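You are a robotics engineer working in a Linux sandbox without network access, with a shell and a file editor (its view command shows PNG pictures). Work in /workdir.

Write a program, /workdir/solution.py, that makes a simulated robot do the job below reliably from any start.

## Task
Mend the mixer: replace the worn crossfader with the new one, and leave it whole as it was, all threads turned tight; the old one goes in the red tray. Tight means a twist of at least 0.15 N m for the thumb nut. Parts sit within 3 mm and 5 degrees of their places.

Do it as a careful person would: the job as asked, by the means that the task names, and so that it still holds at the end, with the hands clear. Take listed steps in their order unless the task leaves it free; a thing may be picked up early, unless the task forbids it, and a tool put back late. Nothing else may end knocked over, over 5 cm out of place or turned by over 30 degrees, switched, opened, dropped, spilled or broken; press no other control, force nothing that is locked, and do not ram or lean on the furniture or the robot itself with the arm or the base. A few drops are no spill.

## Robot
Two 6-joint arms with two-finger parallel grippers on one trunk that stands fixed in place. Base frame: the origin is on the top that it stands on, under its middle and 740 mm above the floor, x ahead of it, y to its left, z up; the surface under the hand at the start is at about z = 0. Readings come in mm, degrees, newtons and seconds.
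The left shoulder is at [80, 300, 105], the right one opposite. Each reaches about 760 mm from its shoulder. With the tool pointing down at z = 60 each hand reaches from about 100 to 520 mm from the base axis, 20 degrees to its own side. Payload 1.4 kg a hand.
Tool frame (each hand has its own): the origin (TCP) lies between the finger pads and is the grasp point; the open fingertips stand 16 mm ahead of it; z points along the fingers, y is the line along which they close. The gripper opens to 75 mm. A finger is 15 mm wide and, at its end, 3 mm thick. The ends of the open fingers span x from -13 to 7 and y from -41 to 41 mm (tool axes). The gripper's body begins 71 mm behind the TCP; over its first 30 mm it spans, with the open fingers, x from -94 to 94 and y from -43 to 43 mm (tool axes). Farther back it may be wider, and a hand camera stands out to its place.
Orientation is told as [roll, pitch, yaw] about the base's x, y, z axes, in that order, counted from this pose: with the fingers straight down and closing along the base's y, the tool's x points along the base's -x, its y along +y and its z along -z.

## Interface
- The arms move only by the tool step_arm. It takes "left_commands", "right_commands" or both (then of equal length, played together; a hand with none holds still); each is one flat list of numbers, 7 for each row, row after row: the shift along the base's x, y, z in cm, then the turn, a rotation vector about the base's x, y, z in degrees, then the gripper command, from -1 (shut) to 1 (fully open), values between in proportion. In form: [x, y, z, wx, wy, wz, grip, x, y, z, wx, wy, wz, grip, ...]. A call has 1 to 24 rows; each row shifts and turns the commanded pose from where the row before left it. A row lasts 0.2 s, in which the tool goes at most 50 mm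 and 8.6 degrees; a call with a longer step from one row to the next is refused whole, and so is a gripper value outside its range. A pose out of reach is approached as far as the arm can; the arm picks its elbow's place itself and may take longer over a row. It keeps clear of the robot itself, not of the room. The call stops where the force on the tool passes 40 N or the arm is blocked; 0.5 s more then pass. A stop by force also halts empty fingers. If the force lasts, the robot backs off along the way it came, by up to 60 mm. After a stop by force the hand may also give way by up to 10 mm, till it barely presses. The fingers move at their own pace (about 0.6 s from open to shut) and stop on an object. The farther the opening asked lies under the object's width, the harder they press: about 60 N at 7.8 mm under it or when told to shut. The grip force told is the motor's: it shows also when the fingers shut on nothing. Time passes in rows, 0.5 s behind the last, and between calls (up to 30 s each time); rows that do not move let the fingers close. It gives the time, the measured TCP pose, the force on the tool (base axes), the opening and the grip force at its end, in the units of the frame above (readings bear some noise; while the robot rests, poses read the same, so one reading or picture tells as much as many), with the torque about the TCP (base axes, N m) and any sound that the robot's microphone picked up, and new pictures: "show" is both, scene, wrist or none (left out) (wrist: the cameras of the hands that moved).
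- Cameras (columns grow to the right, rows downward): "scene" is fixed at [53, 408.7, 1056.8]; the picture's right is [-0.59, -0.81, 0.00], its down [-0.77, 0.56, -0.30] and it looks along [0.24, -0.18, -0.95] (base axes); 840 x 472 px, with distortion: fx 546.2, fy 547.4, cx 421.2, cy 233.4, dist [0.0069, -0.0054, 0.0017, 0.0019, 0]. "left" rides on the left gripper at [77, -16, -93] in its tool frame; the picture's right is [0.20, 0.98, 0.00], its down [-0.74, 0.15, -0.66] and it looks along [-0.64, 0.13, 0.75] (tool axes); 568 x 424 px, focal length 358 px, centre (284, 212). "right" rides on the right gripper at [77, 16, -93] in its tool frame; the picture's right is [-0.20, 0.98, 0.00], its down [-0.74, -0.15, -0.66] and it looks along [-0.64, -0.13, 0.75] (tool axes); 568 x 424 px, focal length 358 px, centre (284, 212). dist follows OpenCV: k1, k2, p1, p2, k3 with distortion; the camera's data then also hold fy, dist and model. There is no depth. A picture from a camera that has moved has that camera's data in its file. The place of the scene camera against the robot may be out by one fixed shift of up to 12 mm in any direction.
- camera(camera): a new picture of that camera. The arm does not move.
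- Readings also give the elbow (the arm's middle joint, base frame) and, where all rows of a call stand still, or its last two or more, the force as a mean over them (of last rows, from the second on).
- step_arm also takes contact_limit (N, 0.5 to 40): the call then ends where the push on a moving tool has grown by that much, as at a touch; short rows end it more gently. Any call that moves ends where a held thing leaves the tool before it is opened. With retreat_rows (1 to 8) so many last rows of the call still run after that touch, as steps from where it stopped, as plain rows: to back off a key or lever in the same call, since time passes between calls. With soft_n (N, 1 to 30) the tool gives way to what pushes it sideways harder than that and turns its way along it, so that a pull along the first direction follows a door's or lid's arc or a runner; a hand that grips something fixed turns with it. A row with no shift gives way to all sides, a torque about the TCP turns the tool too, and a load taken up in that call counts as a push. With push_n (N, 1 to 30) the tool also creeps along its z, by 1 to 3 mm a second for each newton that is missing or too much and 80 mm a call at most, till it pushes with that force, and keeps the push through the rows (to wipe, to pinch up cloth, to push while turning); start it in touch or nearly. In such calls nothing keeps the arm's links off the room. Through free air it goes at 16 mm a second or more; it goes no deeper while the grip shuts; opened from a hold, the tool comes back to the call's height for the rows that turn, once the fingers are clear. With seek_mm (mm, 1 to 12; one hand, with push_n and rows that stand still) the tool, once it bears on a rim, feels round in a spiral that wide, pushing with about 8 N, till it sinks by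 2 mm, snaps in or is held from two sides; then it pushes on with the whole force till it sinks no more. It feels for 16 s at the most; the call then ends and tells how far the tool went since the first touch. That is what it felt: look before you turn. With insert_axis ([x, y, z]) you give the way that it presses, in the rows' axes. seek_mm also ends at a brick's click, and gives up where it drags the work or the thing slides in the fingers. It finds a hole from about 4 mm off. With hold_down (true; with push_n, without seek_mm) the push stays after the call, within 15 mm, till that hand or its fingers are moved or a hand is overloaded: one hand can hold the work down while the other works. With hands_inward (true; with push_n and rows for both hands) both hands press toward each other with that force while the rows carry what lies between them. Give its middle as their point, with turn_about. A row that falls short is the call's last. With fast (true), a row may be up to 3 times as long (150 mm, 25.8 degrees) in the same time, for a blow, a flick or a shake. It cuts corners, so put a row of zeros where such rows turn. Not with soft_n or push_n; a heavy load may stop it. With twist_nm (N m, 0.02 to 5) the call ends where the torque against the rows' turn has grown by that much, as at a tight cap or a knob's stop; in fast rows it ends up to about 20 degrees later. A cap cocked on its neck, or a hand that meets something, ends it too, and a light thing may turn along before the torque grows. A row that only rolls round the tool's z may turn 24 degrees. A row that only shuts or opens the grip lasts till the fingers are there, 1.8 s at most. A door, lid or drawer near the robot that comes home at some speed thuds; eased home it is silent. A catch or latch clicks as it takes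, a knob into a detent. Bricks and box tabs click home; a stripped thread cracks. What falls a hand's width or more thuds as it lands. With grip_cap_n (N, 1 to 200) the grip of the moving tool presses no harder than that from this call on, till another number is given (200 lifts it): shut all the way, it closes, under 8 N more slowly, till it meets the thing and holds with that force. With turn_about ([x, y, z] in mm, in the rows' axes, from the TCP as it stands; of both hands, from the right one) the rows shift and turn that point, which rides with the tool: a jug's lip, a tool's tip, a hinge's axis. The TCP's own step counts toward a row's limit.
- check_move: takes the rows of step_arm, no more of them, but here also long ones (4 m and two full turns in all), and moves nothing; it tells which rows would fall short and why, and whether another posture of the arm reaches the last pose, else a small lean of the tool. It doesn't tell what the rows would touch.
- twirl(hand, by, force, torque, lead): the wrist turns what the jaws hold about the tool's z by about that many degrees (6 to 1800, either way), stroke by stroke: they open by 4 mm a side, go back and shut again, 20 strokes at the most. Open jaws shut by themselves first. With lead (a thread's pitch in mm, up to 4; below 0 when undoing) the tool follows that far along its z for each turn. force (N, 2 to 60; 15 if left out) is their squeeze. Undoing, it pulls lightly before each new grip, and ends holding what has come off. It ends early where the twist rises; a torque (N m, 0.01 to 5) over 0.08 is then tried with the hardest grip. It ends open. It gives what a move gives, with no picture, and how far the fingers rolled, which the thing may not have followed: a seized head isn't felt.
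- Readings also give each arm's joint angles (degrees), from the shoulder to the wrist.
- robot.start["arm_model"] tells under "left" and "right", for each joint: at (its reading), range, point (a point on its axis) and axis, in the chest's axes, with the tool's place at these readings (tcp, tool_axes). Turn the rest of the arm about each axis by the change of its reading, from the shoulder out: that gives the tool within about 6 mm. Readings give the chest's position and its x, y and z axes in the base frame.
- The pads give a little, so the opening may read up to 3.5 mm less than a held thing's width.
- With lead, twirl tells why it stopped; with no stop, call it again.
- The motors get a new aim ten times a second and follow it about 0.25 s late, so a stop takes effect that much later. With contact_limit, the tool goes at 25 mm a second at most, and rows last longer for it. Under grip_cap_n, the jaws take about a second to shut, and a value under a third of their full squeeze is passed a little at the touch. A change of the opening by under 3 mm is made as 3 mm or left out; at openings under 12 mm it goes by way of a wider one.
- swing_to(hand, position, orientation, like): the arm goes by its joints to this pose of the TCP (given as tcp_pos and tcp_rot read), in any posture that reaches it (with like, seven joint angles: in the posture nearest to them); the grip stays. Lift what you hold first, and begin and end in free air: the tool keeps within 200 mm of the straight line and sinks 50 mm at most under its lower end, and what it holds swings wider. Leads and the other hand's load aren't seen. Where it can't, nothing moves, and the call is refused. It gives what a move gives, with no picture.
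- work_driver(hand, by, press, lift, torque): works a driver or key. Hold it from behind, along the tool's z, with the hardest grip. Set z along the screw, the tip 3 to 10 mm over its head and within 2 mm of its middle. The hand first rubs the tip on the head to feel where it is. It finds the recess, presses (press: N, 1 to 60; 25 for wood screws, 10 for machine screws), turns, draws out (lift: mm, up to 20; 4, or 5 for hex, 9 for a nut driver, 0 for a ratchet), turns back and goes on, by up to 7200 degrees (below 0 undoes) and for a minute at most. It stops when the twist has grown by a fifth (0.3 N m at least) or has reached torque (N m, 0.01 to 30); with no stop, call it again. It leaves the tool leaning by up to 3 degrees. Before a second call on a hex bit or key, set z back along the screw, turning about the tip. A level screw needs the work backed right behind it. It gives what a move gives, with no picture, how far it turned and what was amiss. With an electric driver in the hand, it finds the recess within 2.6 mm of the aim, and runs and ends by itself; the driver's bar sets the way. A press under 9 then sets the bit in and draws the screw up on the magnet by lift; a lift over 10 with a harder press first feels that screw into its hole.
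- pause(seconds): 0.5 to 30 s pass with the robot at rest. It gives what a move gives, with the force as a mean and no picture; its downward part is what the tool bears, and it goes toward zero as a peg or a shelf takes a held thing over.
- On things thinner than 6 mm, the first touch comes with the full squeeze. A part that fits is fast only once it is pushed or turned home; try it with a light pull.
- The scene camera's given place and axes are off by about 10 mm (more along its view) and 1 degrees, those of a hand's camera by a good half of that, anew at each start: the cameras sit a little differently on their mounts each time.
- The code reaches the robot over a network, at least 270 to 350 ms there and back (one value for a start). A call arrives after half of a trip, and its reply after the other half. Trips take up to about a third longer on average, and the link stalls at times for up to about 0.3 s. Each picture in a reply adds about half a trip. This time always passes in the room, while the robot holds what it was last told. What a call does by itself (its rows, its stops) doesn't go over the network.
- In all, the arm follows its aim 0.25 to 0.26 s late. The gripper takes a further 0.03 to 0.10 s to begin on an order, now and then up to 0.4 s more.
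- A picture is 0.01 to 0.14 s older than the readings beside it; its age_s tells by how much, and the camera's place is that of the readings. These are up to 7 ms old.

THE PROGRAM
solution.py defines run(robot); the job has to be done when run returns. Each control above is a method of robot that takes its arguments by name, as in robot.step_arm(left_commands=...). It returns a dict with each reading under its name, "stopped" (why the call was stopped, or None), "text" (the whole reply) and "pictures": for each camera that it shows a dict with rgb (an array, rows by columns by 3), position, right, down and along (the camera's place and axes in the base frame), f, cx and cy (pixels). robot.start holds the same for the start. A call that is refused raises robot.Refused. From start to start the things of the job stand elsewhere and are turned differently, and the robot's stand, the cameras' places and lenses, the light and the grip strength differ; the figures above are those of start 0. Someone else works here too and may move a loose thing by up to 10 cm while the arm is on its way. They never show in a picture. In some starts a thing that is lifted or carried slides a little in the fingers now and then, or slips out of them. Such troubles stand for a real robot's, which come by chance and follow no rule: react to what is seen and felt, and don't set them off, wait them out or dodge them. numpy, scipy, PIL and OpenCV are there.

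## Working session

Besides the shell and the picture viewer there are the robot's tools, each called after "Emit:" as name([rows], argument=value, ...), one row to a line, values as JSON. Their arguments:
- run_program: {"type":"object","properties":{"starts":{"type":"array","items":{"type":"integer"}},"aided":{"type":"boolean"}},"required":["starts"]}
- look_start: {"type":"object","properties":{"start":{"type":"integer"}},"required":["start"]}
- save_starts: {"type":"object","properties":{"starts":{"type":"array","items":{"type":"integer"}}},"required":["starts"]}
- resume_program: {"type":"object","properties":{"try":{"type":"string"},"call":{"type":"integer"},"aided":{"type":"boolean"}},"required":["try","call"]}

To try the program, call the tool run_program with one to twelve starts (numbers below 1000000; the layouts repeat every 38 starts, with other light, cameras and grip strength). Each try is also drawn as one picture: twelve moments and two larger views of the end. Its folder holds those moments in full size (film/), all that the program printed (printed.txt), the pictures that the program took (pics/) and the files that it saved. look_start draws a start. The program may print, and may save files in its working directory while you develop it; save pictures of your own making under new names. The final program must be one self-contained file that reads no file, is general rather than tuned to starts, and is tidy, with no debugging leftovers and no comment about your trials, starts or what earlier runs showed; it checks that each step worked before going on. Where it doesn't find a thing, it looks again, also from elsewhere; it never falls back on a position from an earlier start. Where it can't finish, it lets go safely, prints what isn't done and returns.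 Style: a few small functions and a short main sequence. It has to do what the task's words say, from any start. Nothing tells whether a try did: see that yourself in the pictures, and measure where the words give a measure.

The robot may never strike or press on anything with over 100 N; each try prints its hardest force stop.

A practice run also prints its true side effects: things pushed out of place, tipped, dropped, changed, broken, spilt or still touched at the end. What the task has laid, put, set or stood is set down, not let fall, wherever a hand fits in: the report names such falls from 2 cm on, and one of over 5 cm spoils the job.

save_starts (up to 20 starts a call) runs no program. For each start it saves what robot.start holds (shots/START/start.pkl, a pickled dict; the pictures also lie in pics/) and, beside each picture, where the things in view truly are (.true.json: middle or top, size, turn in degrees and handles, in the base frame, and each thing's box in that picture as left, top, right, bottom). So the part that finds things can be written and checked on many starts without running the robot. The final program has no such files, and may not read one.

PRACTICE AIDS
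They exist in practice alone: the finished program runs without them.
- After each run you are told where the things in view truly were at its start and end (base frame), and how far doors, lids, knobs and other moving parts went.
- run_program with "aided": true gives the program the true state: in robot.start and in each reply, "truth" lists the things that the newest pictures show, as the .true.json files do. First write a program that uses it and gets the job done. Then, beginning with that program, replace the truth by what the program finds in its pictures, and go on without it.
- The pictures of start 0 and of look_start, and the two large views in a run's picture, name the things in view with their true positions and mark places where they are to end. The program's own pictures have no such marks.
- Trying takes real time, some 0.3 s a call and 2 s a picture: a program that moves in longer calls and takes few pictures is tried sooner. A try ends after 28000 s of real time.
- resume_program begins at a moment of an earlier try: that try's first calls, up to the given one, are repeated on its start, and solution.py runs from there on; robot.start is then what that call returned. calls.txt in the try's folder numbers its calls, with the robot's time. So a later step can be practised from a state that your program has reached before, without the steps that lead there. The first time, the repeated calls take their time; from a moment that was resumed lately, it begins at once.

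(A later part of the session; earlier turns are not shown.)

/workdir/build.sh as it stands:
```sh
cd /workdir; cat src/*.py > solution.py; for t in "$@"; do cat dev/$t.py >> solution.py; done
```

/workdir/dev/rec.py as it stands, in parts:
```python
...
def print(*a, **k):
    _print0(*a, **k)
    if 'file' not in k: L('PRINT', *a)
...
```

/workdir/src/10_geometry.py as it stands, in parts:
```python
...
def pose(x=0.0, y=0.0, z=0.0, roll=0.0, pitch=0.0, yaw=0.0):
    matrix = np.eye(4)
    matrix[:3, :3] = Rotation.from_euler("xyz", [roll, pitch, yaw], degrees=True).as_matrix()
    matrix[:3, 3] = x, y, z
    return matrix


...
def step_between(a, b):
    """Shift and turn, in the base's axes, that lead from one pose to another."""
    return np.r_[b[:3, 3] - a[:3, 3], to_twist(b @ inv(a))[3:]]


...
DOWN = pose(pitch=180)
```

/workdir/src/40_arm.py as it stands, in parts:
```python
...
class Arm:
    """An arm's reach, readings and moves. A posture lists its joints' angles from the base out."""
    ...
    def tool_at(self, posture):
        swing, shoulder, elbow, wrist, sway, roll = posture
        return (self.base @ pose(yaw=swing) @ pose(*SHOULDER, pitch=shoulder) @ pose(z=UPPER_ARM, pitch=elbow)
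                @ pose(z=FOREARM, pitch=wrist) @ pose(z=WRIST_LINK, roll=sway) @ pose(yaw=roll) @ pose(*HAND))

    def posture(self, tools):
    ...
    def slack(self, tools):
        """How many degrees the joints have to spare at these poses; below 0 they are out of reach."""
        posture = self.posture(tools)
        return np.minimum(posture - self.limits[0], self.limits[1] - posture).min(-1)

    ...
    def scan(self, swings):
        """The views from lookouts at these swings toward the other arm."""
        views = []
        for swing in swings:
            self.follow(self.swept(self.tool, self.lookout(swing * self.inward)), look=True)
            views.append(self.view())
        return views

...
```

```bash
cd /workdir && cat src/55_bench.py src/60_hand.py
```

```text
# ---------------------------------------------------------------- room on the bench

class Site(namedtuple("Site", "places bonus host")):
    """Places to choose from, in the frame of the thing that hosts them, if any."""

    @property
    def frame(self):
        return self.host.place if self.host else UPRIGHT


def robot_parts(arm, other):
    """What one arm has to keep clear of: the camera's mast, its own foot and the other arm at rest."""
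    mast = [Thing("mast", size, place=pose(-40, -15)) for size in ((100, 100, 70), (50, 50, 800))]
    return mast + [Thing("foot", (80, 80, 135), place=arm.base), Thing("arm", (260, 120, 600), place=other.base @ pose(70))]


class Bench:
    """Where the mat is free, and how far points are from what is known or may be in the way."""
    CORNER, CELL, COUNT = np.array([-600, -900]), 5, 360

    def __init__(self, views, things, fixtures):
        self.things, self.fixtures = things, fixtures
        known = [(thing.shape, thing.place) for thing in things]
        across, along = np.meshgrid(*[np.arange(self.COUNT) * self.CELL] * 2)
        self.cells = np.dstack([across + self.CORNER[0], along + self.CORNER[1], 0 * across])
        tally = np.zeros(across.shape)
        for view in views:
            ahead = apply(inv(view.camera), self.cells)[..., 2] > 0
            weight = 1 / (1 + (norm(self.cells[..., :2] - view.camera[:2, 3], axis=-1) / 250) ** 4) if view.hand else 0.2
            tally += ahead * weight * view.overhead(view.votes(MAT, known), pose(*self.CORNER), self.CELL, self.COUNT)
        mat = cv2.medianBlur((tally > 0.05).astype(np.uint8), 3) > 0
        beside = self.room(self.cells[..., None, :])
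        self.mat, self.open = self.depth(mat), self.depth(mat | (beside < 50) | ((beside < 150) & (tally > -0.05)))

    def depth(self, region):
        """How far each cell lies inside a region; below 0 outside it."""
        inside, outside = (cv2.distanceTransform(part.astype(np.uint8), cv2.DIST_L2, 5) for part in (region, ~region))
        return (inside - outside) * self.CELL

    def least(self, chart, points):
        cells = np.clip((points[..., :2] - self.CORNER) / self.CELL + 0.5, 0, self.COUNT - 1).astype(int)
        return chart[cells[..., 1], cells[..., 0]].min(-1)

    def room(self, points, skipped=()):
        return np.min([thing.distance(points).min(-1) for thing in self.things + self.fixtures if thing not in skipped], 0)

    def comfort(self, points, skipped=()):
        """Up to 25 for sets of points well clear of everything; below 0 where they may touch."""
        room = np.minimum(self.room(points, skipped) - 5, 25)
        return np.minimum(room, 5) + np.clip(room - 5, 0, 20) * 0.5 * (1 + np.clip(self.least(self.open, points) / 30, -1, 1))

    def spots(self, thing, rest, base, near):
        """The places on the mat around an arm's base at which a thing would lie well."""
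        cells = self.cells[::4, ::4][self.mat[::4, ::4] > thing.size.min() / 2 + 12]
        cells = cells[norm(cells - base[:3, 3], axis=1) < 480]
        places = np.tile([pose(yaw=yaw) @ rest for yaw in range(0, 360, 15)], (len(cells), 1, 1, 1))
        places[..., :3, 3] += cells[:, None]
        places = places.reshape(-1, 4, 4)
        points = apply(places, thing.points)
        margin = np.minimum(self.least(self.mat, points), self.room(points, [thing]) - 10)
        handy = np.interp(norm(places[:, :2, 3] - base[:2, 3], axis=1), (100, 200, 380, 480), (0, 10, 10, 2))
        bonus = np.minimum(margin, 35) + handy - 0.03 * norm(places[:, :2, 3] - near[:2], axis=1)
        return Site(places[margin > 10], bonus[margin > 10], None)


# ---------------------------------------------------------------- taking and setting down

PLAY, HOVER, STROKE = 18, 60, 135


def hand_points(gap):
    """Points on the outside of the hand and wrist, in the tool's frame; the first four are its tips."""
    fingers_side = np.linspace([(x, gap / 2 + 3, 16) for x in (-6.5, 6.8)], [(x, gap / 2 + 25, -66) for x in (-78, 6.8)], 5)
    body = [(x, 43, -71) for x in (-94, -47, 47, 94)] + [(100, 35, -115), (-85, 35, -170), (0, 35, -170), (-44, 35, -250)]
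    side = np.r_[fingers_side.reshape(-1, 3), body]
    return np.stack([side, side * (1, -1, 1)], 1).reshape(-1, 3)


def levelled(thing):
    """A thing's place without the errors in its tilt and height."""
    up = thing.place[:3, np.abs(thing.place[2, :3]).argmax()]
    place = stepped(thing.place, np.r_[0, 0, 0, np.degrees(np.cross(up * np.sign(up[2]), (0, 0, 1)))])
    return pose(z=-apply(place, thing.points)[:, 2].min()) @ place


class Hand:
    """Plans grips and routes for one arm, measures things with its camera and knows what it holds."""

    def __init__(self, arm, bench, mixer):
        self.arm, self.bench, self.mixer = arm, bench, mixer
        self.held = self.grip = self.in_hand = None

    def place_of(self, thing):
        if thing is self.held:
            return self.arm.tool @ self.in_hand
        return self.mixer.place @ pose(z=thing.raised) @ thing.seat if thing in self.mixer.parts else thing.place

    def seats(self, thing):
        return Site(np.array([thing.seat @ pose(yaw=turn) for turn in thing.turns]), 0, self.mixer)

    def spots(self, thing, rest=UPRIGHT):
        """The places on the mat for a thing; those in the room that the face plate will need count less."""
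        plate = self.mixer.plate
        site = self.bench.spots(thing, rest, self.arm.base, apply(self.mixer.place, (0, -75, 0)))
        kept = thing is not plate and plate in self.mixer.parts and self.choose(plate, self.spots(plate))
        if kept:
            site.bonus[:] -= np.interp(outside(apply(site.places, thing.points), kept[1], plate.size).min(-1), (25, 50), (40, 0))
        return site

    def rate(self, thing, site, grip):
        """How well the hand can hold a thing with this grip at a site's places; -inf where it can't."""
        turns = np.linspace(0, -STROKE, 4) if site.host is self.mixer and thing in self.mixer.nuts else [0]
        places = levelled(site.host) @ site.places if site.host else site.places
        tools = np.array([places @ pose(yaw=turn) @ grip.pose for turn in turns])
        slack = [self.arm.slack(pose(z=lift) @ tools) for lift in (0, 20, 45, 75)]
        reach = np.min([*slack[0], *slack[1], slack[2][0]], 0) - 2
        usable = (reach > 0) & (tools[0, :, 2, 2] < -0.66)
        points = apply(tools[:, usable], hand_points(grip.width + PLAY))
        comfort = np.minimum(self.bench.comfort(points, [thing, site.host]), 2 * self.bench.room(points[..., 16:, :], [thing]) - 8)
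        comfort[points[..., 4:, 2].min(-1) < 6] = -1
        scores = np.full(len(usable), -np.inf)
        scores[usable] = np.where(comfort.min(0) > 0, comfort.min(0), -np.inf)
        scores += np.interp(reach, (0, 5, 25), (0, 15, 18)) + np.clip(slack[3][0], -3, 3) + site.bonus - 0.25 * grip.lean
        if site.host is self.mixer:
            scores -= 0.06 * norm(apply(tools, [(-130, 0, 0)])[..., 0, :2] - self.mixer.place[:2, 3], axis=-1).mean(0)
        return scores

    def ease(self, thing, grip):
        """How well the hand can take a thing from where it is."""
        here = Site(thing.seat[None], 0, self.mixer) if thing in self.mixer.parts else Site(levelled(thing)[None], 0, None)
        return self.rate(thing, here, grip)[0]

    def before(self, thing, site, later):
        """A site whose places also count by how well the thing can go on from them to a later one."""
        ways = [grip for grip in thing.grips if (site.places[:1] @ grip.pose)[:, 2, 2].sum() < 0 and grip.lean < 40]
        bonus = np.max([self.rate(thing, site, grip) + self.rate(thing, later, grip).max(initial=-np.inf) for grip in ways], 0)
        return Site(site.places[bonus > -np.inf], bonus[bonus > -np.inf], None)

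    def choose(self, thing, site):
        """The grip and the place of a site that suit each other best, or None."""
        if thing is self.held:
            ways = [(0, self.grip)]
        else:
            ways = [(self.ease(thing, grip), grip) for grip in thing.grips]
        best, limit = (-np.inf, None), 46 + np.max(site.bonus, initial=-99)
        for score, grip in sorted(ways, key=lambda way: -way[0]):
            if score + limit - 0.25 * grip.lean > best[0] + 1 and len(site.places):
                scores = score + self.rate(thing, site, grip)
                best = max(best, (scores.max(), (grip, site.places[scores.argmax()])), key=lambda option: option[0])
        return best[1]

    def plan(self, thing, site):
        choice = self.choose(thing, site)
        if choice is None:
            raise Trouble(f"there is no way to move the {thing.name}")
        return choice

    def above(self, tool, height):
        """The pose that far over another, or as far over it as the arm reaches."""
        options = [pose(z=lift) @ tool for lift in np.arange(height, 0, -5)]
        return next((option for option in options if self.arm.slack(option) > 2), tool)

    def climb(self, tool, points, height):
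        """Two poses that lift the points over a height: straight up, then by the shoulder."""
        top = high = self.above(tool, height - apply(tool, points)[:, 2].min())
        for lift in range(2, 30, 2):
            if apply(high, points)[:, 2].min() < height - 2:
                high = self.arm.tool_at(self.arm.posture(top) - (0, lift, 0, 0, 0, 0))
        return [top, high]

    def travel(self, goal):
        """Goes to a pose over everything on the bench, and ends with a picture."""
        arm, points, routes = self.arm, hand_points(self.arm.opening), []
        if self.held:
            points = np.r_[points, apply(self.in_hand, self.held.points)]
        for height in (108, 145):
            first, last = self.climb(arm.tool, points, height), self.climb(goal, points, height)[::-1]
            swings = arm.posture([arm.tool, goal])[:, 0]
            for radius in (None, 230, 130):
                stops = first + [arm.lookout(swing, radius) for swing in swings if radius] + last
                path = [stops[0]] + [step for a, b in zip(stops, stops[1:]) for step in arm.swept(a, b)]
                comfort = self.bench.comfort(apply(np.array(path), points))
                routes.append((comfort.min() + comfort.mean() - 0.1 * len(path), path))
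        arm.follow(max(routes, key=lambda route: route[0])[1] + [goal], look=True, settle=True)

    def rest(self):
        self.travel(self.arm.lookout(0))

    def surroundings(self, skipped):
        things = [thing for thing in [*self.bench.things, self.held] if thing not in (None, skipped)]
        return [(thing.shape, self.place_of(thing)) for thing in things]

    def track(self, thing, spread=(3, 3, 1, 1.5), search=8):
        """Measures a loose thing, or the mixer around a part's seat, close to where it was."""
        subject, centre = (thing, UPRIGHT) if thing in self.bench.things else (self.mixer, thing.seat)
        view, guess, others = self.arm.view(), subject.place @ centre, self.surroundings(subject)
        shape = subject.shape.at(inv(centre))
        place, quality = fit(view, shape, guess, doubt(guess, *spread), view.hand + others, search)
        if quality * merit(view, shape, place, others) < 0.2:
            return False
        subject.place = place @ inv(centre)
        return True

    def locate(self, thing):
        """Finds a loose thing again, from here or else from elsewhere."""
        old = thing.place
        for view in self.views_of(old[:3, 3]):
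            place = find([view], thing, self.surroundings(thing), old[:2, 3], 130 + thing.size.max() / 2)
            if place is not None:
                thing.place = min((place @ pose(yaw=turn) for turn in thing.turns), key=lambda new: norm(new[:3, :3] - old[:3, :3]))
                return
            if self.track(thing, (8, 5, 2, 4), 20):
                return
        raise Trouble(f"the {thing.name} is not to be seen")

    def views_of(self, point):
        yield self.arm.view()
        self.arm.opening = self.arm.opening if self.held else 75
        swing, radius = self.arm.bearing(point)
        for nearer, aside in ((110, 0), (170, 60), (170, -60), (50, 70), (50, -70)):
            self.travel(self.arm.lookout(swing + np.degrees(aside / radius), np.clip(radius - nearer, 120, 290)))
            yield self.arm.view()

    def inspect(self):
        """Measures how the held thing sits in the fingers."""
        view, nominal = self.arm.view(), inv(self.grip.pose)
        others = view.hand + self.surroundings(self.held)
        place, quality = fit(view, self.held.shape.at(nominal), self.arm.tool, (3, 0.5, 3, 1.5, 4, 1), others, 16)
        if quality > 0.25:
            self.in_hand = inv(self.arm.tool) @ place @ nominal

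    def confirm(self, thing):
        """Measures a loose thing or a part's seat anew; tells whether it is about where it was."""
        subject = thing if thing in self.bench.things else self.mixer
        old, tool = subject.place, self.arm.tool
        if subject is thing or not self.track(thing, (15, 10, 3, 4), 40):
            self.locate(subject)
        change = step_between(old, subject.place)
        return norm(change[:2]) < 20 and norm(change[3:]) < 15 and norm(self.arm.tool - tool) < 2

    def approach(self, thing, site):
        """Brings the open hand over a thing that is to go to a site; gives the grip for it."""
        for _ in range(4):
            grip = self.plan(thing, site)[0]
            self.arm.opening = grip.width + PLAY
            self.travel(self.above(self.place_of(thing) @ grip.pose, HOVER))
            if self.confirm(thing):
                return grip
        raise Trouble(f"the {thing.name} is never where it was")

    def close_in(self, thing, grip, heights=(25, 0, 0, 0, 0)):
        """Brings the open fingers around a thing."""
        for height in heights:
            self.arm.follow([self.place_of(thing) @ grip @ pose(z=-height)], look=True, settle=True, pace=12)
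            if not self.track(thing):
                raise Trouble(f"the {thing.name} is not where it was")
            miss = step_between(self.arm.tool, self.place_of(thing) @ grip)
            if norm(miss[:3]) < 1.3 and norm(miss[3:]) < 2:
                return
        if norm(miss[:3]) > 4:
            raise Trouble(f"the fingers do not get around the {thing.name}")

    def shut(self, thing, grip):
        self.arm.set_opening(0, grip_cap_n=200)
        self.grip = grip
        if not self.grips_it():
            raise Trouble(f"the fingers missed the {thing.name}")

    def grips_it(self):
        return self.arm.opening == 0 and abs(self.arm.read("finger_gap") - self.grip.width) < 2.5

    def hold(self, thing):
        (self.mixer.parts if thing in self.mixer.parts else self.bench.things).remove(thing)
        self.held, self.in_hand = thing, inv(self.grip.pose)

    def pick_up(self, thing, site):
        if thing is not self.held:
            grip = self.approach(thing, site)
            self.close_in(thing, grip.pose)
            self.shut(thing, grip)
            self.hold(thing)
            self.arm.follow([self.above(self.arm.tool, 45 + thing.sag)], pace=10)

    def push(self, step, most, done):
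        """Moves the aim up or down in steps till done(lag); gives how far the tool lags, or None."""
        start = self.arm.tool[2, 3]
        for aim in np.arange(step, np.sign(step) * (most + 1), step):
            self.arm.rise(step)
            lag = aim - (self.arm.tool[2, 3] - start)
            if done(abs(lag)):
                return lag
        self.arm.rise(-lag)
        return None

    def let_go(self, seated=False):
        """Opens the fingers, rises and takes a picture."""
        if self.held:
            self.held.place = self.place_of(self.held)
            (self.mixer.parts if seated else self.bench.things).append(self.held)
            self.held = None
        if self.arm.opening == 0:
            self.arm.set_opening(max(self.grip.width, self.arm.read("finger_gap")) + PLAY)
        self.arm.follow([self.above(self.arm.tool, 50)], look=True, pace=12)

    def carry(self, site):
        """Brings the held thing over the best of a site's places, and gives that place."""
        for _ in range(4):
            place, old = self.plan(self.held, site)[1], site.frame
            self.travel(self.above(old @ place @ inv(self.in_hand), 50))
            self.inspect()
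            if not site.host or self.held is self.mixer.plate or self.confirm(self.held if site.host is self.mixer else site.host):
                return place
        raise Trouble(f"the {site.host.name} is never where it was")

    def recover(self):
        """Gets clear after a step went wrong, and looks for what has left the fingers."""
        lost = self.held
        self.arm.play([STILL])
        if lost and self.grips_it():
            self.arm.follow([self.above(self.arm.tool, 30)], pace=8)
            return
        self.let_go()
        if lost:
            lost.place = levelled(lost)
            self.locate(lost)

    def set_down(self, site):
        thing, place = self.held, self.carry(site)
        self.arm.follow([self.above(site.frame @ place @ inv(self.in_hand), 18 + thing.sag)], settle=True, pace=12)
        lag = self.push(-5, 70, lambda lag: lag > 8 + thing.sag)
        if lag is None:
            raise Trouble(f"there is nothing under the {thing.name}")
        self.arm.rise(-lag - 3 - thing.sag)
        self.let_go()
        if not self.track(thing, (4, 3, 2, 4), 20):
            self.locate(thing)
```

```bash
cd /workdir && cat src/70_job.py src/80_main.py dev/rec.py dev/ck.py dev/lg.sh dev/ed.py dev/x1.py
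```

```text
# ---------------------------------------------------------------- the steps of the job

THREAD, LEAD = 6.2, STROKE / 360


def way_to_stand(hand, helper, fader):
    """The hand and the site for the next move that gets the crossfader to stand in the working hand's reach."""
    standing = hand.before(fader, hand.spots(fader, pose(z=1.4, roll=-8)), hand.seats(fader))
    lying = hand.before(fader, hand.spots(fader, LYING), standing)
    ways = (hand, standing), (hand, lying), (helper, standing), (helper, lying), (helper, helper.spots(fader, LYING))
    best = (-np.inf, hand, standing)
    for rank, (worker, site) in enumerate(ways):
        choice = worker.choose(fader, site) if best[0] < 15 - 3 * rank else None
        if choice:
            best = max(best, (min(worker.ease(fader, choice[0]), 15) - 3 * rank, worker, site), key=lambda way: way[0])
    return best[1:]


def stand_up(hand, fader, helper):
    """Stands the crossfader up by its lever, after moving it to where the hand has room for that."""
    for _ in range(5):
        if hand.held is None and fader.place[2, 2] > 0.9 and hand.choose(fader, hand.seats(fader)):
            return
        worker, site = way_to_stand(hand, helper, fader)
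        if worker is helper:
            hand.rest()
        worker.pick_up(fader, site)
        worker.set_down(site)
        if worker is helper:
            helper.rest()
    raise Trouble(f"the {fader.name} does not stand")


def pull_off(hand, part, site=None):
    """Pulls a cap or the crossfader out of its seat and sets it down."""
    site = site or hand.spots(part)
    if part in hand.mixer.parts:
        grip = hand.approach(part, site)
        hand.close_in(part, grip.pose)
        hand.shut(part, grip)
        start = hand.arm.tool[2, 3]
        if hand.push(8, 80, lambda lag: hand.arm.tool[2, 3] > start + 12) is None or not hand.grips_it():
            raise Trouble(f"the {part.name} does not come off")
        hand.hold(part)
    if part is hand.held:
        hand.set_down(site)


def stroke(start, end, centre, lead):
    """The steps that turn the tool about a nut from one pose to another, and along its thread."""
    angle = to_twist(end @ inv(start))[5]
    arc = [turned(start, centre, angle * share) for share in np.linspace(0, 1, 19)]
    rest = step_between(arc[-1], end) + (0, 0, lead, 0, 0, 0)
    return [step_between(a, b) + rest / 18 for a, b in zip(arc, arc[1:])]


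def stroke_ends(hand, nut, grip):
    """Measures the hand's pose at both ends of a stroke, and leaves it at the clockwise one."""
    hand.close_in(nut, grip.pose)
    first, centre = hand.arm.tool, hand.place_of(nut)[:3, 3]
    hand.arm.run(stroke(first, hand.place_of(nut) @ pose(yaw=-STROKE) @ grip.pose, centre, 0))
    hand.close_in(nut, pose(yaw=-STROKE) @ grip.pose, (0, 0, 0))
    return hand.arm.tool, first, centre


def unscrew(hand, nut):
    arm, site = hand.arm, hand.spots(nut)
    if nut in hand.mixer.parts:
        grip = hand.approach(nut, site)
        start, end, centre = stroke_ends(hand, nut, grip)
        for count in range(1, 37):
            hand.grip, arm.opening, lead = grip, 0, min(LEAD, THREAD - nut.raised)
            arm.run([STILL] + stroke(start, end, centre, lead), grip_cap_n=200)
            nut.raised += lead
            if not hand.grips_it():
                raise Trouble(f"the fingers lost the {nut.name}")
            if lead < LEAD and count % 2:
                if arm.rise(14) > 8:
                    break
                arm.rise(-14)
            arm.opening = grip.width + PLAY
            arm.run([STILL] + stroke(end, start, centre, 0))
        else:
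            raise Trouble(f"the {nut.name} does not come off")
        hand.hold(nut)
    if nut is hand.held:
        hand.set_down(site)


def lift_off(hand, plate):
    site = hand.spots(plate)
    if plate in hand.mixer.parts:
        hand.pick_up(plate, site)
    if plate is hand.held:
        hand.set_down(site)


def align(hand, seat, heights):
    """Holds a part right over a seat; at the greater heights it hangs aside, to show what is under it."""
    part = hand.held
    for height in heights:
        aside = -hand.grip.pose[:2, 3] * np.clip(height - part.entry, 0, 20) / 55
        goal = hand.mixer.place @ seat @ pose(*aside, height) @ inv(hand.in_hand)
        hand.arm.follow([goal], look=True, settle=True, pace=12)
        hand.track(part)
        hand.inspect()
        miss = apply(inv(hand.mixer.place @ seat) @ hand.place_of(part), part.points) - part.points - (0, 0, part.entry)
        if np.abs(miss[:, :2]).max() < 0.6 and np.abs(miss[:, 2]).max() < 2:
            return


def lower_into_seat(hand, part, depth):
    """Takes a part and lets it down onto its seat, circling a little where it catches."""
    arm, site = hand.arm, hand.seats(part)
    hand.pick_up(part, site)
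    seat = hand.carry(site)
    align(hand, seat, [part.entry + extra for extra in (20, 10, 0, 0, 0, 0)])
    hanging = hand.place_of(part)
    arm.rise(-depth - 4 - part.sag, pace=3)
    for radius in (3, 4.5, 6, None):
        sunk = apply(hanging, part.points)[:, 2] - apply(hand.place_of(part), part.points)[:, 2]
        if sunk.mean() > depth - 5 and np.ptp(sunk) < 10:
            return
        if radius:
            angles = np.linspace(0, 4 * np.pi, 23)
            circling = np.c_[np.cos(angles), np.sin(angles), np.zeros((23, 3)), 0.4 * np.sin(2.5 * angles)] * radius
            arm.run(list(np.diff(np.r_[[STILL], circling, [STILL]], axis=0)))
    raise Trouble(f"the {part.name} does not go onto its seat")


def press_on(hand, part):
    lower_into_seat(hand, part, part.entry - 1)
    hand.arm.sounds = ""
    lag = hand.push(-5, 65, lambda lag: "snap" in hand.arm.sounds)
    if lag is None:
        raise Trouble(f"the {part.name} does not click home")
    hand.arm.rise(-lag)
    hand.let_go(seated=True)


def lay_on(hand, plate):
    lower_into_seat(hand, plate, plate.entry)
    hand.let_go(seated=True)


def turned(tool, centre, angle):
    return pose(*centre, yaw=angle) @ pose(*-centre) @ tool


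def tighten(arm, centre, idle):
    """Turns the gripped nut on in small steps; tells whether the twist rose well over 0.15 N m."""
    credit = 0
    for _ in range(12):
        step = step_between(arm.tool, turned(arm.tool, centre, -3))
        arm.run([step, STILL, STILL])
        credit += max(arm.read("torque")[2] - idle - 0.15, 0)
        if credit > 0.25:
            arm.run([-step])
            return True
    return False


def screw_on(hand, nut):
    arm, idle = hand.arm, [0.05]
    if nut not in hand.mixer.parts:
        lower_into_seat(hand, nut, nut.entry - THREAD)
        centre, nut.raised = hand.place_of(nut)[:3, 3], THREAD - LEAD
        arm.run(stroke(arm.tool, turned(arm.tool, centre, -STROKE), centre, 2), grip_cap_n=25)
        hand.let_go(seated=True)
    grip = hand.approach(nut, hand.seats(nut))
    for _ in range(5):
        end, start, centre = stroke_ends(hand, nut, grip)
        for _ in range(22):
            arm.opening = grip.width + PLAY
            arm.run([STILL] + stroke(end, start, centre, 0))
            arm.opening, lead = 0, min(LEAD, nut.raised)
            if not arm.play([STILL] + stroke(start, end, centre, -lead), grip_cap_n=25, twist_nm=0.2):
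                break
            nut.raised -= lead
            idle.append(arm.read("torque")[2])
        hand.shut(nut, grip)
        if tighten(arm, centre, np.median(idle)):
            nut.raised = 0
            return hand.let_go()
        arm.set_opening(grip.width + PLAY)
    raise Trouble(f"the {nut.name} does not get tight")


# ---------------------------------------------------------------- the job

def discover(robot, arms, views, thing):
    """Finds a thing in the views so far, or else in more of them."""
    for swings in ((), (60, 20, 0), (100, -20, 0)):
        if swings:
            views += [view for arm in arms for view in arm.scan(swings)] + [scene_view(robot)]
        thing.place = find(views, thing)
        if thing.place is not None:
            return thing
    raise Trouble(f"the {thing.name} is not to be seen")


def scene_view(robot):
    return View(robot.camera(camera="scene")["pictures"]["scene"])


def survey(robot):
    """Looks round with all cameras; gives the hand that is to work, the tray and the new crossfader."""
    arms, views = [Arm(robot, "left"), Arm(robot, "right")], [View(robot.start["pictures"]["scene"])]
    for arm in arms:
        own = [arm.view(), *arm.scan((0, 80, 40))]
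        arm.calibrate(own)
        views += own
    views.append(scene_view(robot))
    mixer = discover(robot, arms, views, Mixer())
    plate = apply(mixer.place, (0, -90, 0))
    arm, idle = sorted(arms, key=lambda arm: arm.bearing(plate)[1])
    views += idle.scan([0]) + arm.scan((120, 155, -114, -76, -38))
    views.append(scene_view(robot))
    tray = discover(robot, arms, views, red_tray())
    fader = discover(robot, arms, views, crossfader("new crossfader", BLUE, BLUE))
    things = [mixer, tray, fader]
    hand, helper = (Hand(a, Bench(views, things, robot_parts(a, b)), mixer) for a, b in ((arm, idle), (idle, arm)))
    swing, radius = arm.bearing(plate)
    hand.travel(arm.lookout(swing, np.clip(radius - 90, 120, 290)))
    hand.locate(mixer)
    return hand, helper, tray, fader


def scrap(hand, fader, tray):
    places = [pose(x, 0, 4, yaw=yaw) for x in (-15, 0, 15) for yaw in range(0, 360, 15)]
    places = np.array(places)
    pull_off(hand, fader, Site(places, 10 * np.abs(places[:, 0, 0]) - 0.3 * np.abs(places[:, 0, 3]), tray))


def steps_of_job(helper, tray, new_fader):
    mixer = helper.mixer
    return [(stand_up, new_fader, helper),
            *((pull_off, part) for part in mixer.caps),
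            *((unscrew, part) for part in mixer.nuts),
            (lift_off, mixer.plate),
            (scrap, mixer.fader, tray),
            (press_on, new_fader),
            (lay_on, mixer.plate),
            *((screw_on, part) for part in mixer.nuts),
            *((press_on, part) for part in mixer.caps)]


def attempt(hand, step, part, *more):
    for tries_left in (3, 2, 1, 0):
        try:
            return step(hand, part, *more)
        except Trouble as trouble:
            if not tries_left:
                raise
            print(f"{step.__name__} {part.name}: {trouble}; trying again")
            hand.recover()


def withdraw(hand):
    if hand.held and hand.grips_it():
        hand.set_down(hand.spots(hand.held))
    hand.let_go()
    hand.rest()


def run(robot):
    hand, helper, tray, new_fader = survey(robot)
    try:
        for step in steps_of_job(helper, tray, new_fader):
            attempt(hand, *step)
        print("The mixer is mended.")
    except Trouble as trouble:
        print(f"Not done: {trouble}.")
    withdraw(hand)


# ---- practice recorder (not part of the final program)
import pickle as _pickle, json as _json, os as _os, time as _time, traceback as _tb
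np.set_printoptions(suppress=True, linewidth=200, precision=1)
_LOG = open('log.txt', 'w'); _S = dict(call=0, pic=0, truth={}, views=[], t=0)
def L(*a):
    print(f"[{_S['call']}|{_S['t']:.0f}]", *a, file=_LOG); _LOG.flush()
class _Proxy:
    def __init__(s, r): s._r = r; s.start = r.start; s.Refused = r.Refused
    def __getattr__(s, n):
        f = getattr(s._r, n)
        def g(**k):
            _S['call'] += 1
            try: r = f(**k)
            except s._r.Refused as e: L('REFUSED', n, e); raise
            _S['t'] = r.get('time', _S['t'])
            for t in r.get('truth') or []: _S['truth'][t['name']] = t
            _S['now'] = r.get('truth') or _S.get('now')
            if n == 'step_arm':
                side = 'left' if 'left_commands' in k else 'right'; rows = np.reshape(k[side + '_commands'], (-1, 7))
                o = {a: b for a, b in k.items() if 'commands' not in a and a != 'show'}
                L('   .', side[0], len(rows), 'd', rows[:, :3].sum(0) * 10, rows[:, 3:6].sum(0), '->', np.array(r[side + '_tcp_pos']), np.array(r[side + '_tcp_rot']),
                  'gap', r[side + '_finger_gap'], 'F', np.array(r[side + '_ft_force']), 'Tz', r[side + '_torque'][2], o or '', 'PIC' if r['pictures'] else '', ('HEARD ' + str(r['heard'])) if r.get('heard') else '', ('STOP ' + str(r['stopped'])) if r['stopped'] else '')
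            return r
        return g
def _wrap(cls, name, fmt):
    f = getattr(cls, name)
    def g(s, *a, **k):
        r = f(s, *a, **k)
        try: L(name, fmt(s, r, *a, **k))
        except Exception as e: L(name, 'logfail', repr(e))
        return r
    setattr(cls, name, g)
_fit0 = fit
def fit(view, shape, guess, spread, others=(), search=0, spacing=5):
    r = _fit0(view, shape, guess, spread, others, search, spacing); _S['fit'] = (view, shape, guess, r, others, spread, search); return r
_merit0 = merit
def merit(*a):
    r = _S['merit'] = _merit0(*a); return r
def _snap(tag):
    view, shape, guess, (place, q), others, spread, search = _S['fit']
    _os.makedirs('fits', exist_ok=True)
    _pickle.dump(dict(rgb=cv2.imencode('.png', view.rgb.astype(np.uint8))[1], lens=view.lens, centre=view.centre, camera=view.camera, shape=(shape.faces, shape.lines), guess=guess, place=place, q=q, spread=spread, search=search,
                      others=[((o.faces, o.lines), p) for o, p in others], truth=_S.get('now')), open(f"fits/{_S['call']:04d}_{tag}.pkl", 'wb'))
    return f"q={q:.2f} moved {step_between(guess, place)}"
_wrap(Hand, 'track', lambda s, r, thing, *a, **k: f"{thing.name} {r} {_snap('track')} merit={_S['merit']:.2f} miss {step_between(s.arm.tool, s.place_of(thing))[:3]}")
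_wrap(Hand, 'inspect', lambda s, r: f"{s.held.name} {_snap('inspect')}")
_wrap(Hand, 'locate', lambda s, r, thing, *a, **k: f"{thing.name} at {thing.place[:3, 3]} up {thing.place[2, :3]} hd {heading(thing.place):.0f} truth {[(t['centre'], t['yaw']) for t in _S.get('now') or [] if 'centre' in t and norm(np.array(t['centre'][:2]) - thing.place[:2, 3]) < 40]}")
_wrap(Hand, 'plan', lambda s, r, thing, site: f"{thing.name} w{r[0].width} lean{r[0].lean} to {(site.frame @ r[1])[:3, 3]} roll {s.arm.posture(s.place_of(thing) @ r[0].pose)[5]:.0f}->{s.arm.posture(site.frame @ r[1] @ r[0].pose)[5]:.0f}")
_find0 = find
def find(views, thing, others=(), middle=(250, 0), radius=600):
    r = _find0(views, thing, others, middle, radius); _os.makedirs('finds', exist_ok=True); sh = lambda l: [((o.faces, o.lines), p) for o, p in l]
    _pickle.dump(dict(views=[dict(rgb=cv2.imencode('.png', v.rgb.astype(np.uint8))[1], lens=v.lens, centre=v.centre, camera=v.camera, hand=sh(v.hand)) for v in views], name=thing.name, parts=[p.name for p in getattr(thing, 'parts', [])],
        others=sh(others), middle=middle, radius=radius, old=thing.place, result=r, truth=list(_S['truth'].values())), open(f"finds/{_S['call']:04d}_{thing.name.replace(' ', '-')}.pkl", 'wb'))
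    L('find', thing.name, len(views), None if r is None else (r[:3, 3], round(heading(r))))
    return r
def _parts(mixer, tray, fader): return [mixer, tray, fader, mixer.fader, mixer.plate, *mixer.nuts, *mixer.caps]
def _dump(hand, helper, tray, fader, k):
    al = _parts(hand.mixer, tray, fader)
    _pickle.dump(dict(step=k, call=_S['call'], side=hand.arm.side, hands=[dict(mount=h.arm.mount, opening=h.arm.opening, mat=h.bench.mat.astype(np.float16), open=h.bench.open.astype(np.float16)) for h in (hand, helper)],
                      places=[t.place for t in al], raised=[t.raised for t in al], loose=[al.index(t) for t in hand.bench.things], parts=[al.index(t) for t in hand.mixer.parts]), open(f'ck{k:02d}.pkl', 'wb'))
def _load(robot, c):
    d = _pickle.load(open(f"/workdir/runs/{c['try']}/ck{c['step']:02d}.pkl", 'rb')); _S['call'] = d['call']
    now = robot.start; robot.start = _pickle.load(open('/workdir/shots/0/start.pkl', 'rb'))
    arms = [Arm(robot, s) for s in (d['side'], 'left' if d['side'] == 'right' else 'right')]
    mixer, tray, fader = Mixer(), red_tray(), crossfader("new crossfader", BLUE, BLUE); al = _parts(mixer, tray, fader)
    for t, p, r in zip(al, d['places'], d['raised']): t.place, t.raised = p, r
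    things = [al[i] for i in d['loose']]; mixer.parts = [al[i] for i in d['parts']]; hands = []
    for a, b, h in zip(arms, arms[::-1], d['hands']):
        a.reply, a.mount, a.opening = now, h['mount'], h['opening']
        bench = Bench([], things, robot_parts(a, b)); bench.mat, bench.open = h['mat'].astype(np.float32), h['open'].astype(np.float32)
        hands.append(Hand(a, bench, mixer))
    return hands[0], hands[1], tray, fader
_survey0, _steps0, _attempt0, _run0 = survey, steps_of_job, attempt, run
def _cfg(): return _json.load(open('/workdir/tmp/cfg.json'))
def survey(robot):
    _S['first'] = 0; _S['last'] = _cfg().get('last', 99)
    if robot.start['time'] > 0:
        c = min(_cfg()['resume'], key=lambda c: norm(np.array(c['tcp']) - robot.start[c['side'] + '_tcp_pos']))
        _S['first'] = c['step']; r = _load(robot, c)
    else: r = _survey0(robot)
    _S['state'] = r; L('SURVEY', r[0].arm.side, [(t.name, t.place[:2, 3], round(heading(t.place))) for t in r[0].bench.things])
    return r
def steps_of_job(*a):
    for k, st in enumerate(_steps0(*a)):
        if _S['first'] <= k <= _S['last']:
            _dump(*_S['state'], k); arm = _S['state'][0].arm
            L('STEP', k, st[0].__name__, st[1].name, _json.dumps(dict(side=arm.side, tcp=list(arm.read('tcp_pos'))))); yield st
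_print0 = print
def print(*a, **k):
    _print0(*a, **k)
    if 'file' not in k: L('PRINT', *a)
def run(robot):
    try: _run0(_Proxy(robot))
    except Exception:
        L('CRASH', _tb.format_exc()); _print0(_tb.format_exc()[-700:])
    L('END cpu', round(_time.process_time()))
"""ck.py [last=N] TRY:STEP ... : sets up resumes; prints call numbers"""
import sys,json,re
cfg=dict(resume=[])
for a in sys.argv[1:]:
    if a.startswith('last='): cfg['last']=int(a[5:]); continue
    t,k=a.split(':')
    l=next(l for l in open(f'/workdir/runs/{t}/log.txt') if f'] STEP {k} ' in l)
    cfg['resume'].append({'try':t,'step':int(k),**json.loads(l[l.index('{'):])}); print(t,'call',l[1:l.index('|')],l[:l.index('{')])
json.dump(cfg,open('/workdir/tmp/cfg.json','w'))
#!/bin/sh
# lg.sh TRY from to [grep -v pattern]
awk -F'[][|]' -v a=$2 -v b=$3 '$2>=a && $2<=b' runs/$1/log.txt | sed -e 's/  */ /g; s/\[ /[/g; s/ \]/]/g; s/|[0-9]*\] \./]/; s/{"side.*//; s/; the commanded.*//; s/.grip_cap_n.: /cap/' | cut -c1-${W:-190}
def sub(f,a,b):
    f='/workdir/'+f; s=open(f).read(); assert s.count(a)==1,(f,a,s.count(a)); open(f,'w').write(s.replace(a,b))
def between(f,a,b,new):
    f='/workdir/'+f; s=open(f).read(); i=s.index(a); j=s.index(b,i) if b else len(s); open(f,'w').write(s[:i]+new+s[j:])
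def run(robot):
    def chk(tag,side,rows):
        r=robot.check_move(**{side+'_commands':np.ravel(rows).tolist()}); print(tag,{k:v for k,v in r.items() if k!='pictures'})
    print(robot.start['text'])
    chk('a','left',[[-.61/4,-2.41/4,-12.58/4,0,0,-14.4/4,-1]]*4)
    chk('b','left',[[0,0,-12.58/4,0,0,0,-1]]*4)
    chk('c','left',[[0,0,0,0,0,-14.4/4,-1]]*4)
    chk('d','left',[[0,-2,0,0,0,0,-1]]*4)
    r=robot.step_arm(left_commands=[-.61/4,-2.41/4,-12.58/4,0,0,-14.4/4,-1]*4); print(r['text'])
```

```bash
cd /workdir && ls -t runs | head -12; ls runs/$(ls -t runs | head -1); cat runs/$(ls -t runs | head -1)/printed.txt | cut -c1-900 | head -80
```

```text
022_start12
021_start37
021_start0
021_start12
021_start24
021_start1
021_start31
020_start24
019_start1
019_start2
019_start12
019_start37
calls.txt
film
film.png
pics
printed.txt
solution.py
time: 335.7
left_tcp_pos: [-12.7, 124.5, 165.2]
left_tcp_rot: [0.3, 0.7, -165.6]
left_ft_force: [0.1, 0.2, -0.6]
left_torque: [-0.02, 0.04, -0.02]
left_finger_gap: 13.5
left_grasp_force: 57.2
left_joint angles: [122.2, -10.6, 0.0, 105.1, 85.7, 90.7, -43.3]
left_elbow: [75.1, 324.0, 365.1]
left hand out of reach, approached as far as the arm can: row 2 (row 2: the arm would meet the robot's body; short by 5.0 mm and 2.0 degrees)
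right_tcp_pos: [182.0, -300.0, 151.4]
right_tcp_rot: [0.2, -0.1, -0.4]
right_ft_force: [0.1, -0.1, 0.2]
right_torque: [0.01, 0.02, 0.0]
right_finger_gap: 74.9
right_grasp_force: 0.1
right_joint angles: [-0.3, -23.0, 0.0, 116.8, 86.0, 89.8, 0.1]
right_elbow: [-22.9, -299.0, 348.1]
left joints allow a turn about the tool's z of: [50.0, 0.0]
chest position: [-0.1, 0.1, 105.0]
chest axes: [[1.0, 0.0, 0.0], [0.0, 1.0, 0.0], [0.0, 0.0, 1.0]]
a {'stopped': None, 'text': "left hand would fall short: row 1, 2, 3, 4 (row 1: the arm would meet the robot's body; short by 31.0 mm and 4.0 degrees; another posture of the arm reaches the last pose)", 'left hand would fall short': "row 1, 2, 3, 4 (row 1: the arm would meet the robot's body; short by 31.0 mm and 4.0 degrees; another posture of the arm reaches the last pose)"}
b {'stopped': None, 'text': 'every row is in reach', 'every row is in reach': ''}
c {'stopped': None, 'text': 'every row is in reach', 'every row is in reach': ''}
d {'stopped': None, 'text': "left hand would fall short: row 1, 2, 3, 4 (row 1: the arm would meet the robot's body; short by 20.0 mm and 0.0 degrees; no clear posture reaches the last pose from here; it does with the tool turned by [-15.0, -26.0, 0.0] degrees about the base axes)", 'left hand would fall short': "row 1, 2, 3, 4 (row 1: the arm would meet the robot's body; short by 20.0 mm and 0.0 degrees; no clear posture reaches the last pose from here; it does with the tool turned by [-15.0, -26.0, 0.0] degrees about the base axes)"}
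time: 338.4
left_tcp_pos: [-12.7, 124.5, 165.2]
left_tcp_rot: [0.3, 0.7, -165.6]
left_ft_force: [1.4, 0.7, -0.6]
left_torque: [0.03, 0.05, -0.02]
left_finger_gap: 13.5
left_grasp_force: 56.9
left_joint angles: [122.3, -10.6, 0.0, 105.1, 85.7, 90.7, -43.3]
left_elbow: [75.1, 324.0, 365.1]
left hand out of reach, approached as far as the arm can: row 1 (row 1: the arm would meet the robot's body; short by 34.0 mm and 4.0 degrees)
right_tcp_pos: [182.0, -300.0, 151.4]
right_tcp_rot: [0.2, -0.1, -0.4]
right_ft_force: [0.3, 0.1, 0.6]
right_torque: [0.01, -0.02, 0.02]
right_finger_gap: 74.9
right_grasp_force: 0.2
right_joint angles: [-0.3, -23.0, 0.0, 116.8, 86.0, 89.8, 0.1]
right_elbow: [-22.9, -299.0, 348.1]
left joints allow a turn about the tool's z of: [50.0, 0.0]
chest position: [-0.1, 0.1, 105.0]
chest axes: [[1.0, 0.0, 0.0], [0.0, 1.0, 0.0], [0.0, 0.0, 1.0]]
```

```bash
cd /workdir && cat tmp/p1.py dev/off.py dev/zoom.py dev/show.py
```

```text
import sys; sys.path.insert(0,'/workdir/dev')
from off import *
def desc(h,T): 
    p=h.arm.posture(T); s,r=h.arm.bearing(T[:3,3]); return f'r{r:.0f} s{s:.0f} roll{p[5]:.0f} sl{h.arm.slack(T):.0f}'
for s in list(map(int,sys.argv[1:])) or STARTS:
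    log,arms,views=survey_views(s); th=truths(log)
    mixer,tray,fader=things=[Mixer(),Thing('tray',(150,110,25),shape=tray_shape(),tint=RED),crossfader('new',BLUE,BLUE)]
    for t,n in zip(things,('scratch mixer','red tray','new crossfader')): t.place=pose(*th[n]['centre'][:2],yaw=th[n]['yaw'])
    fader.place=fader.place@pose(yaw=180)@pose(0,-8)@LYING
    arm,idle=sorted(arms.values(),key=lambda a:a.bearing(apply(mixer.place,(0,-90,0)))[1])
    h,hp=(Hand(a,Bench(views,things,robot_parts(a,b)),mixer) for a,b in ((arm,idle),(idle,arm))); print('==',s,arm.side)
    def move(t,site,tag,h=h):
        t0=time.time(); c=h.choose(t,site)
        if c is None: print('  ',tag,t.name,'NONE',len(site.places)); return False
        g,p=c; print('  ',tag,t.name,'w',g.width,'lean',g.lean,'|',desc(h,h.place_of(t)@g.pose),'->',desc(h,site.frame@p@g.pose),(site.frame@p)[:2,3].round(),f'{time.time()-t0:.1f}s')
        (mixer.parts if t in mixer.parts else h.bench.things).remove(t)
        t.place=site.frame@p; (mixer.parts if site.host is mixer else h.bench.things).append(t); return True
    for _ in range(4):
        if fader.place[2,2]>.9: break
        try: w,site=way_to_stand(h,hp,fader)
        except Trouble as e: print('  ',e); break
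        move(fader,site,'up '+w.arm.side,w); fader.place=levelled(fader)
    for p in mixer.caps+mixer.nuts+[mixer.plate]:
        try: move(p,h.spots(p),'park')
        except Trouble as e: print('  ',e)
    G['pull_off']=lambda h,p,site:move(p,site,'scrap'); scrap(h,mixer.fader,tray)
    for p in [fader,mixer.plate]+mixer.nuts+mixer.caps:
        if p not in mixer.parts: move(p,h.seats(p),'fit')
import pickle, glob, os, sys, time
import numpy as np, cv2
G={}
for f in sorted(glob.glob('/workdir/src/*.py')): exec(compile(open(f).read(),f,'exec'),G)
globals().update({k:v for k,v in G.items() if not k.startswith('__')})
np.set_printoptions(suppress=True,linewidth=200,precision=2)
STARTS=[0,1,8,12,19,21,22,24,25,31,32,37]
class Fake:
    def __init__(s,start): s.start=start
def survey_log(s): return pickle.load(open(f'/workdir/runs/018_start{s}/log.pkl','rb'))
def truths(log):
    th={}
    for r in log: th.update({t['name']:t for t in r['truth']})
    return th
def survey_views(s):
    log=survey_log(s); views=[View(log[0]['pictures']['scene'])]; arms={}
    for side in ('left','right'):
        a=arms[side]=Arm(Fake(log[0]),side); vs=[]
        for r in log:
            if side in r['pictures']: a.reply=r; vs.append(a.view())
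        a.calibrate(vs[:4]); views+=vs
    return log,arms,views
"""zoom.py scale cols half TRY:call_tag ... : crops around the fitted thing's origin"""
import sys; sys.path.insert(0,'/workdir/dev')
from show import *
sc,cols,half=float(sys.argv[1]),int(sys.argv[2]),int(sys.argv[3]); ims=[]
for c in sys.argv[4:]:
    tt,c=c.split(':'); n,_,tag=c.partition('_')
    for f in sorted(glob.glob(f'/workdir/runs/{tt}/fits/{int(n):04d}_{tag}*.pkl')):
        d=load(f); d['view'].rgb=255*(d['view'].rgb/255)**.7; im=draw(d,sc,[(d['place'],(255,255,0))]); u=np.clip(d['view'].pixels(d['place'][:3,3]),half,d['view'].size-half)*sc
        x,y,h=int(u[0]),int(u[1]),int(half*sc); im=im[y-h:y+h,x-h:x+h].copy(); cv2.putText(im,f"{os.path.basename(f)[:-4]} q{d['q']:.2f}",(4,14),0,.5,(255,0,255),1); ims.append(im)
ims+=[ims[0]*0]*(-len(ims)%cols)
cv2.imwrite('/workdir/tmp/o.png',np.vstack([np.hstack(ims[i:i+cols]) for i in range(0,len(ims),cols)])[...,::-1])
"""show.py TRY scale cols calls... : overlays of recorded fits -> tmp/o.png"""
import sys; sys.path.insert(0,'/workdir/dev')
from off import *
def load(f):
    d=pickle.load(open(f,'rb')); rgb=cv2.imdecode(d['rgb'],1)
    d['view']=View(dict(rgb=rgb,f=d['lens'][0],fy=d['lens'][1],cx=d['centre'][0]+.5,cy=d['centre'][1]+.5),d['camera'])
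    d['shape']=Shape(*d['shape']); d['others']=[(Shape(*o),p) for o,p in d['others']]; return d
def draw(d,sc,places=None):
    v=d['view']; im=cv2.resize(np.clip(255*(v.rgb/255)**.75,0,255).astype(np.uint8),None,fx=sc,fy=sc,interpolation=cv2.INTER_CUBIC if sc>1 else cv2.INTER_AREA)
    for p,c in places or ((d['guess'],(0,120,255)),(d['place'],(255,255,0))):
        e=Edges(v,d['shape'],p,d['others'],4)
        for u in v.pixels(apply(p,e.points)): cv2.circle(im,tuple(((u+.5)*sc-.5).round().astype(int).tolist()),0 if sc<1.5 else 1,c,-1)
    return im
if __name__=='__main__':
    t,sc,cols=sys.argv[1],float(sys.argv[2]),int(sys.argv[3]); ims=[]
    for c in sys.argv[4:]:
        tt,c=c.split(':') if ':' in c else (t,c)
        n,_,tag=c.partition('_')
        for f in sorted(glob.glob(f'/workdir/runs/{tt}/fits/{int(n):04d}_{tag}*.pkl')):
            d=load(f); im=draw(d,sc); cv2.putText(im,f"{os.path.basename(f)[:-4]} q{d['q']:.2f}",(4,14),0,.5,(255,0,255),1); ims.append(im)
    ims+=[ims[0]*0]*(-len(ims)%cols)
    cv2.imwrite('/workdir/tmp/o.png',np.vstack([np.hstack(ims[i:i+cols]) for i in range(0,len(ims),cols)])[...,::-1])
```

```bash
cd /workdir && cat > dev/x2.py <<'EOF'
def run(robot):
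    import pickle,re
    rng=np.random.default_rng(1); out=[]
    arms=[Arm(robot,'left'),Arm(robot,'right')]
    for a in arms: a.scan([0])
    for a in arms:
        a.reply=arms[1].reply
    for a,count in zip(arms,(330,170)):
        a.scan([60]); n=0
        while n<count:
            own=rng.random()<.25
            centre=a.base[:2,3] if own else np.array([-40,-15])
            ang=rng.uniform(0,2*np.pi); d=np.array([np.cos(ang),np.sin(ang),0])
            z=rng.choice([20,20,40,70,100,130,160]); lean=rng.choice([0,0,0,20,-20,37,-45]) 
            R=pose(yaw=rng.uniform(0,360))@pose(pitch=lean)@DOWN
            far=215 if own else 240
            line=[pose(*(np.r_[centre,z]+d*(far-10*k)))@R for k in range(19)]
            sl=a.slack(line); m=int(np.argmax(np.r_[sl,-1]<2))
            if m<10: continue
            line=line[:m]
            p0,p1=a.posture([a.tool,line[0]])
            path=[a.tool]+[a.tool_at(p0+(p1-p0)*s) for s in (.2,.4,.6,.8)]+line
            rows=[np.r_[s[:3]/10,s[3:],0.] for s in (step_between(u,v) for u,v in zip(path,path[1:]))]
            try: r=robot.check_move(**{a.side+'_commands':np.ravel(rows).tolist()})
            except robot.Refused as e: print(e); continue
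            out.append(dict(side=a.side,own=own,path=path[1:],text=r['text'])); n+=1
        a.scan([0])
    pickle.dump(out,open('probe.pkl','wb'))
EOF
sh build.sh x2
```

```text
(no output)
```

Emit:
run_program(starts=[0])

```text
start 0: the program ran to its end; ended at 199 s after 506 calls; force stops 0; side effects: none; picture: runs/023_start0/film.png
truly, at the start (base frame, mm): scratch mixer middle [370.0, 19.0, 38.0], turned -159.0 degrees; face plate middle [343.0, 90.0, 69.0], turned -159.0 degrees; thumb nut middle [407.0, 163.0, 69.0], turned -159.0 degrees; black fader cap middle [390.0, 68.0, 72.0], turned -159.0 degrees; thumb nut middle [247.0, 104.0, 69.0], turned -159.0 degrees; black fader cap middle [323.0, 42.0, 72.0], turned -159.0 degrees; red fader cap middle [332.0, 120.0, 72.0], turned -159.0 degrees; worn crossfader middle [332.0, 120.0, 54.0], turned -159.0 degrees; scrap tray top [396.0, 368.0, 4.0], turned -51.0 degrees; cable tie tub middle [460.0, -346.0, 56.0], turned -135.0 degrees; red tray middle [396.0, 368.0, 13.0], turned -51.0 degrees; jack packet middle [368.0, -424.0, 20.0], turned -128.0 degrees; contact cleaner tin middle [283.0, -509.0, 70.0], turned -135.0 degrees; leaflet middle [716.0, 250.0, 133.0], turned -120.0 degrees
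truly, at the end (base frame, mm): scratch mixer middle [370.0, 19.0, 38.0], turned -159.0 degrees; face plate middle [343.0, 90.0, 69.0], turned -159.0 degrees; new crossfader middle [262.0, 275.0, 10.0], turned 133.0 degrees; thumb nut middle [407.0, 163.0, 69.0], turned -159.0 degrees; black fader cap middle [390.0, 68.0, 72.0], turned -159.0 degrees; thumb nut middle [247.0, 104.0, 69.0], turned -159.0 degrees; black fader cap middle [323.0, 42.0, 72.0], turned -159.0 degrees; red fader cap middle [332.0, 120.0, 72.0], turned -159.0 degrees; worn crossfader middle [332.0, 120.0, 54.0], turned -159.0 degrees; scrap tray top [396.0, 368.0, 4.0], turned -51.0 degrees; contact cleaner tin middle [283.0, -509.0, 70.0], turned -135.0 degrees; jack packet middle [368.0, -424.0, 20.0], turned -128.0 degrees; red tray middle [396.0, 368.0, 13.0], turned -51.0 degrees; cable tie tub middle [460.0, -346.0, 56.0], turned -135.0 degrees
```

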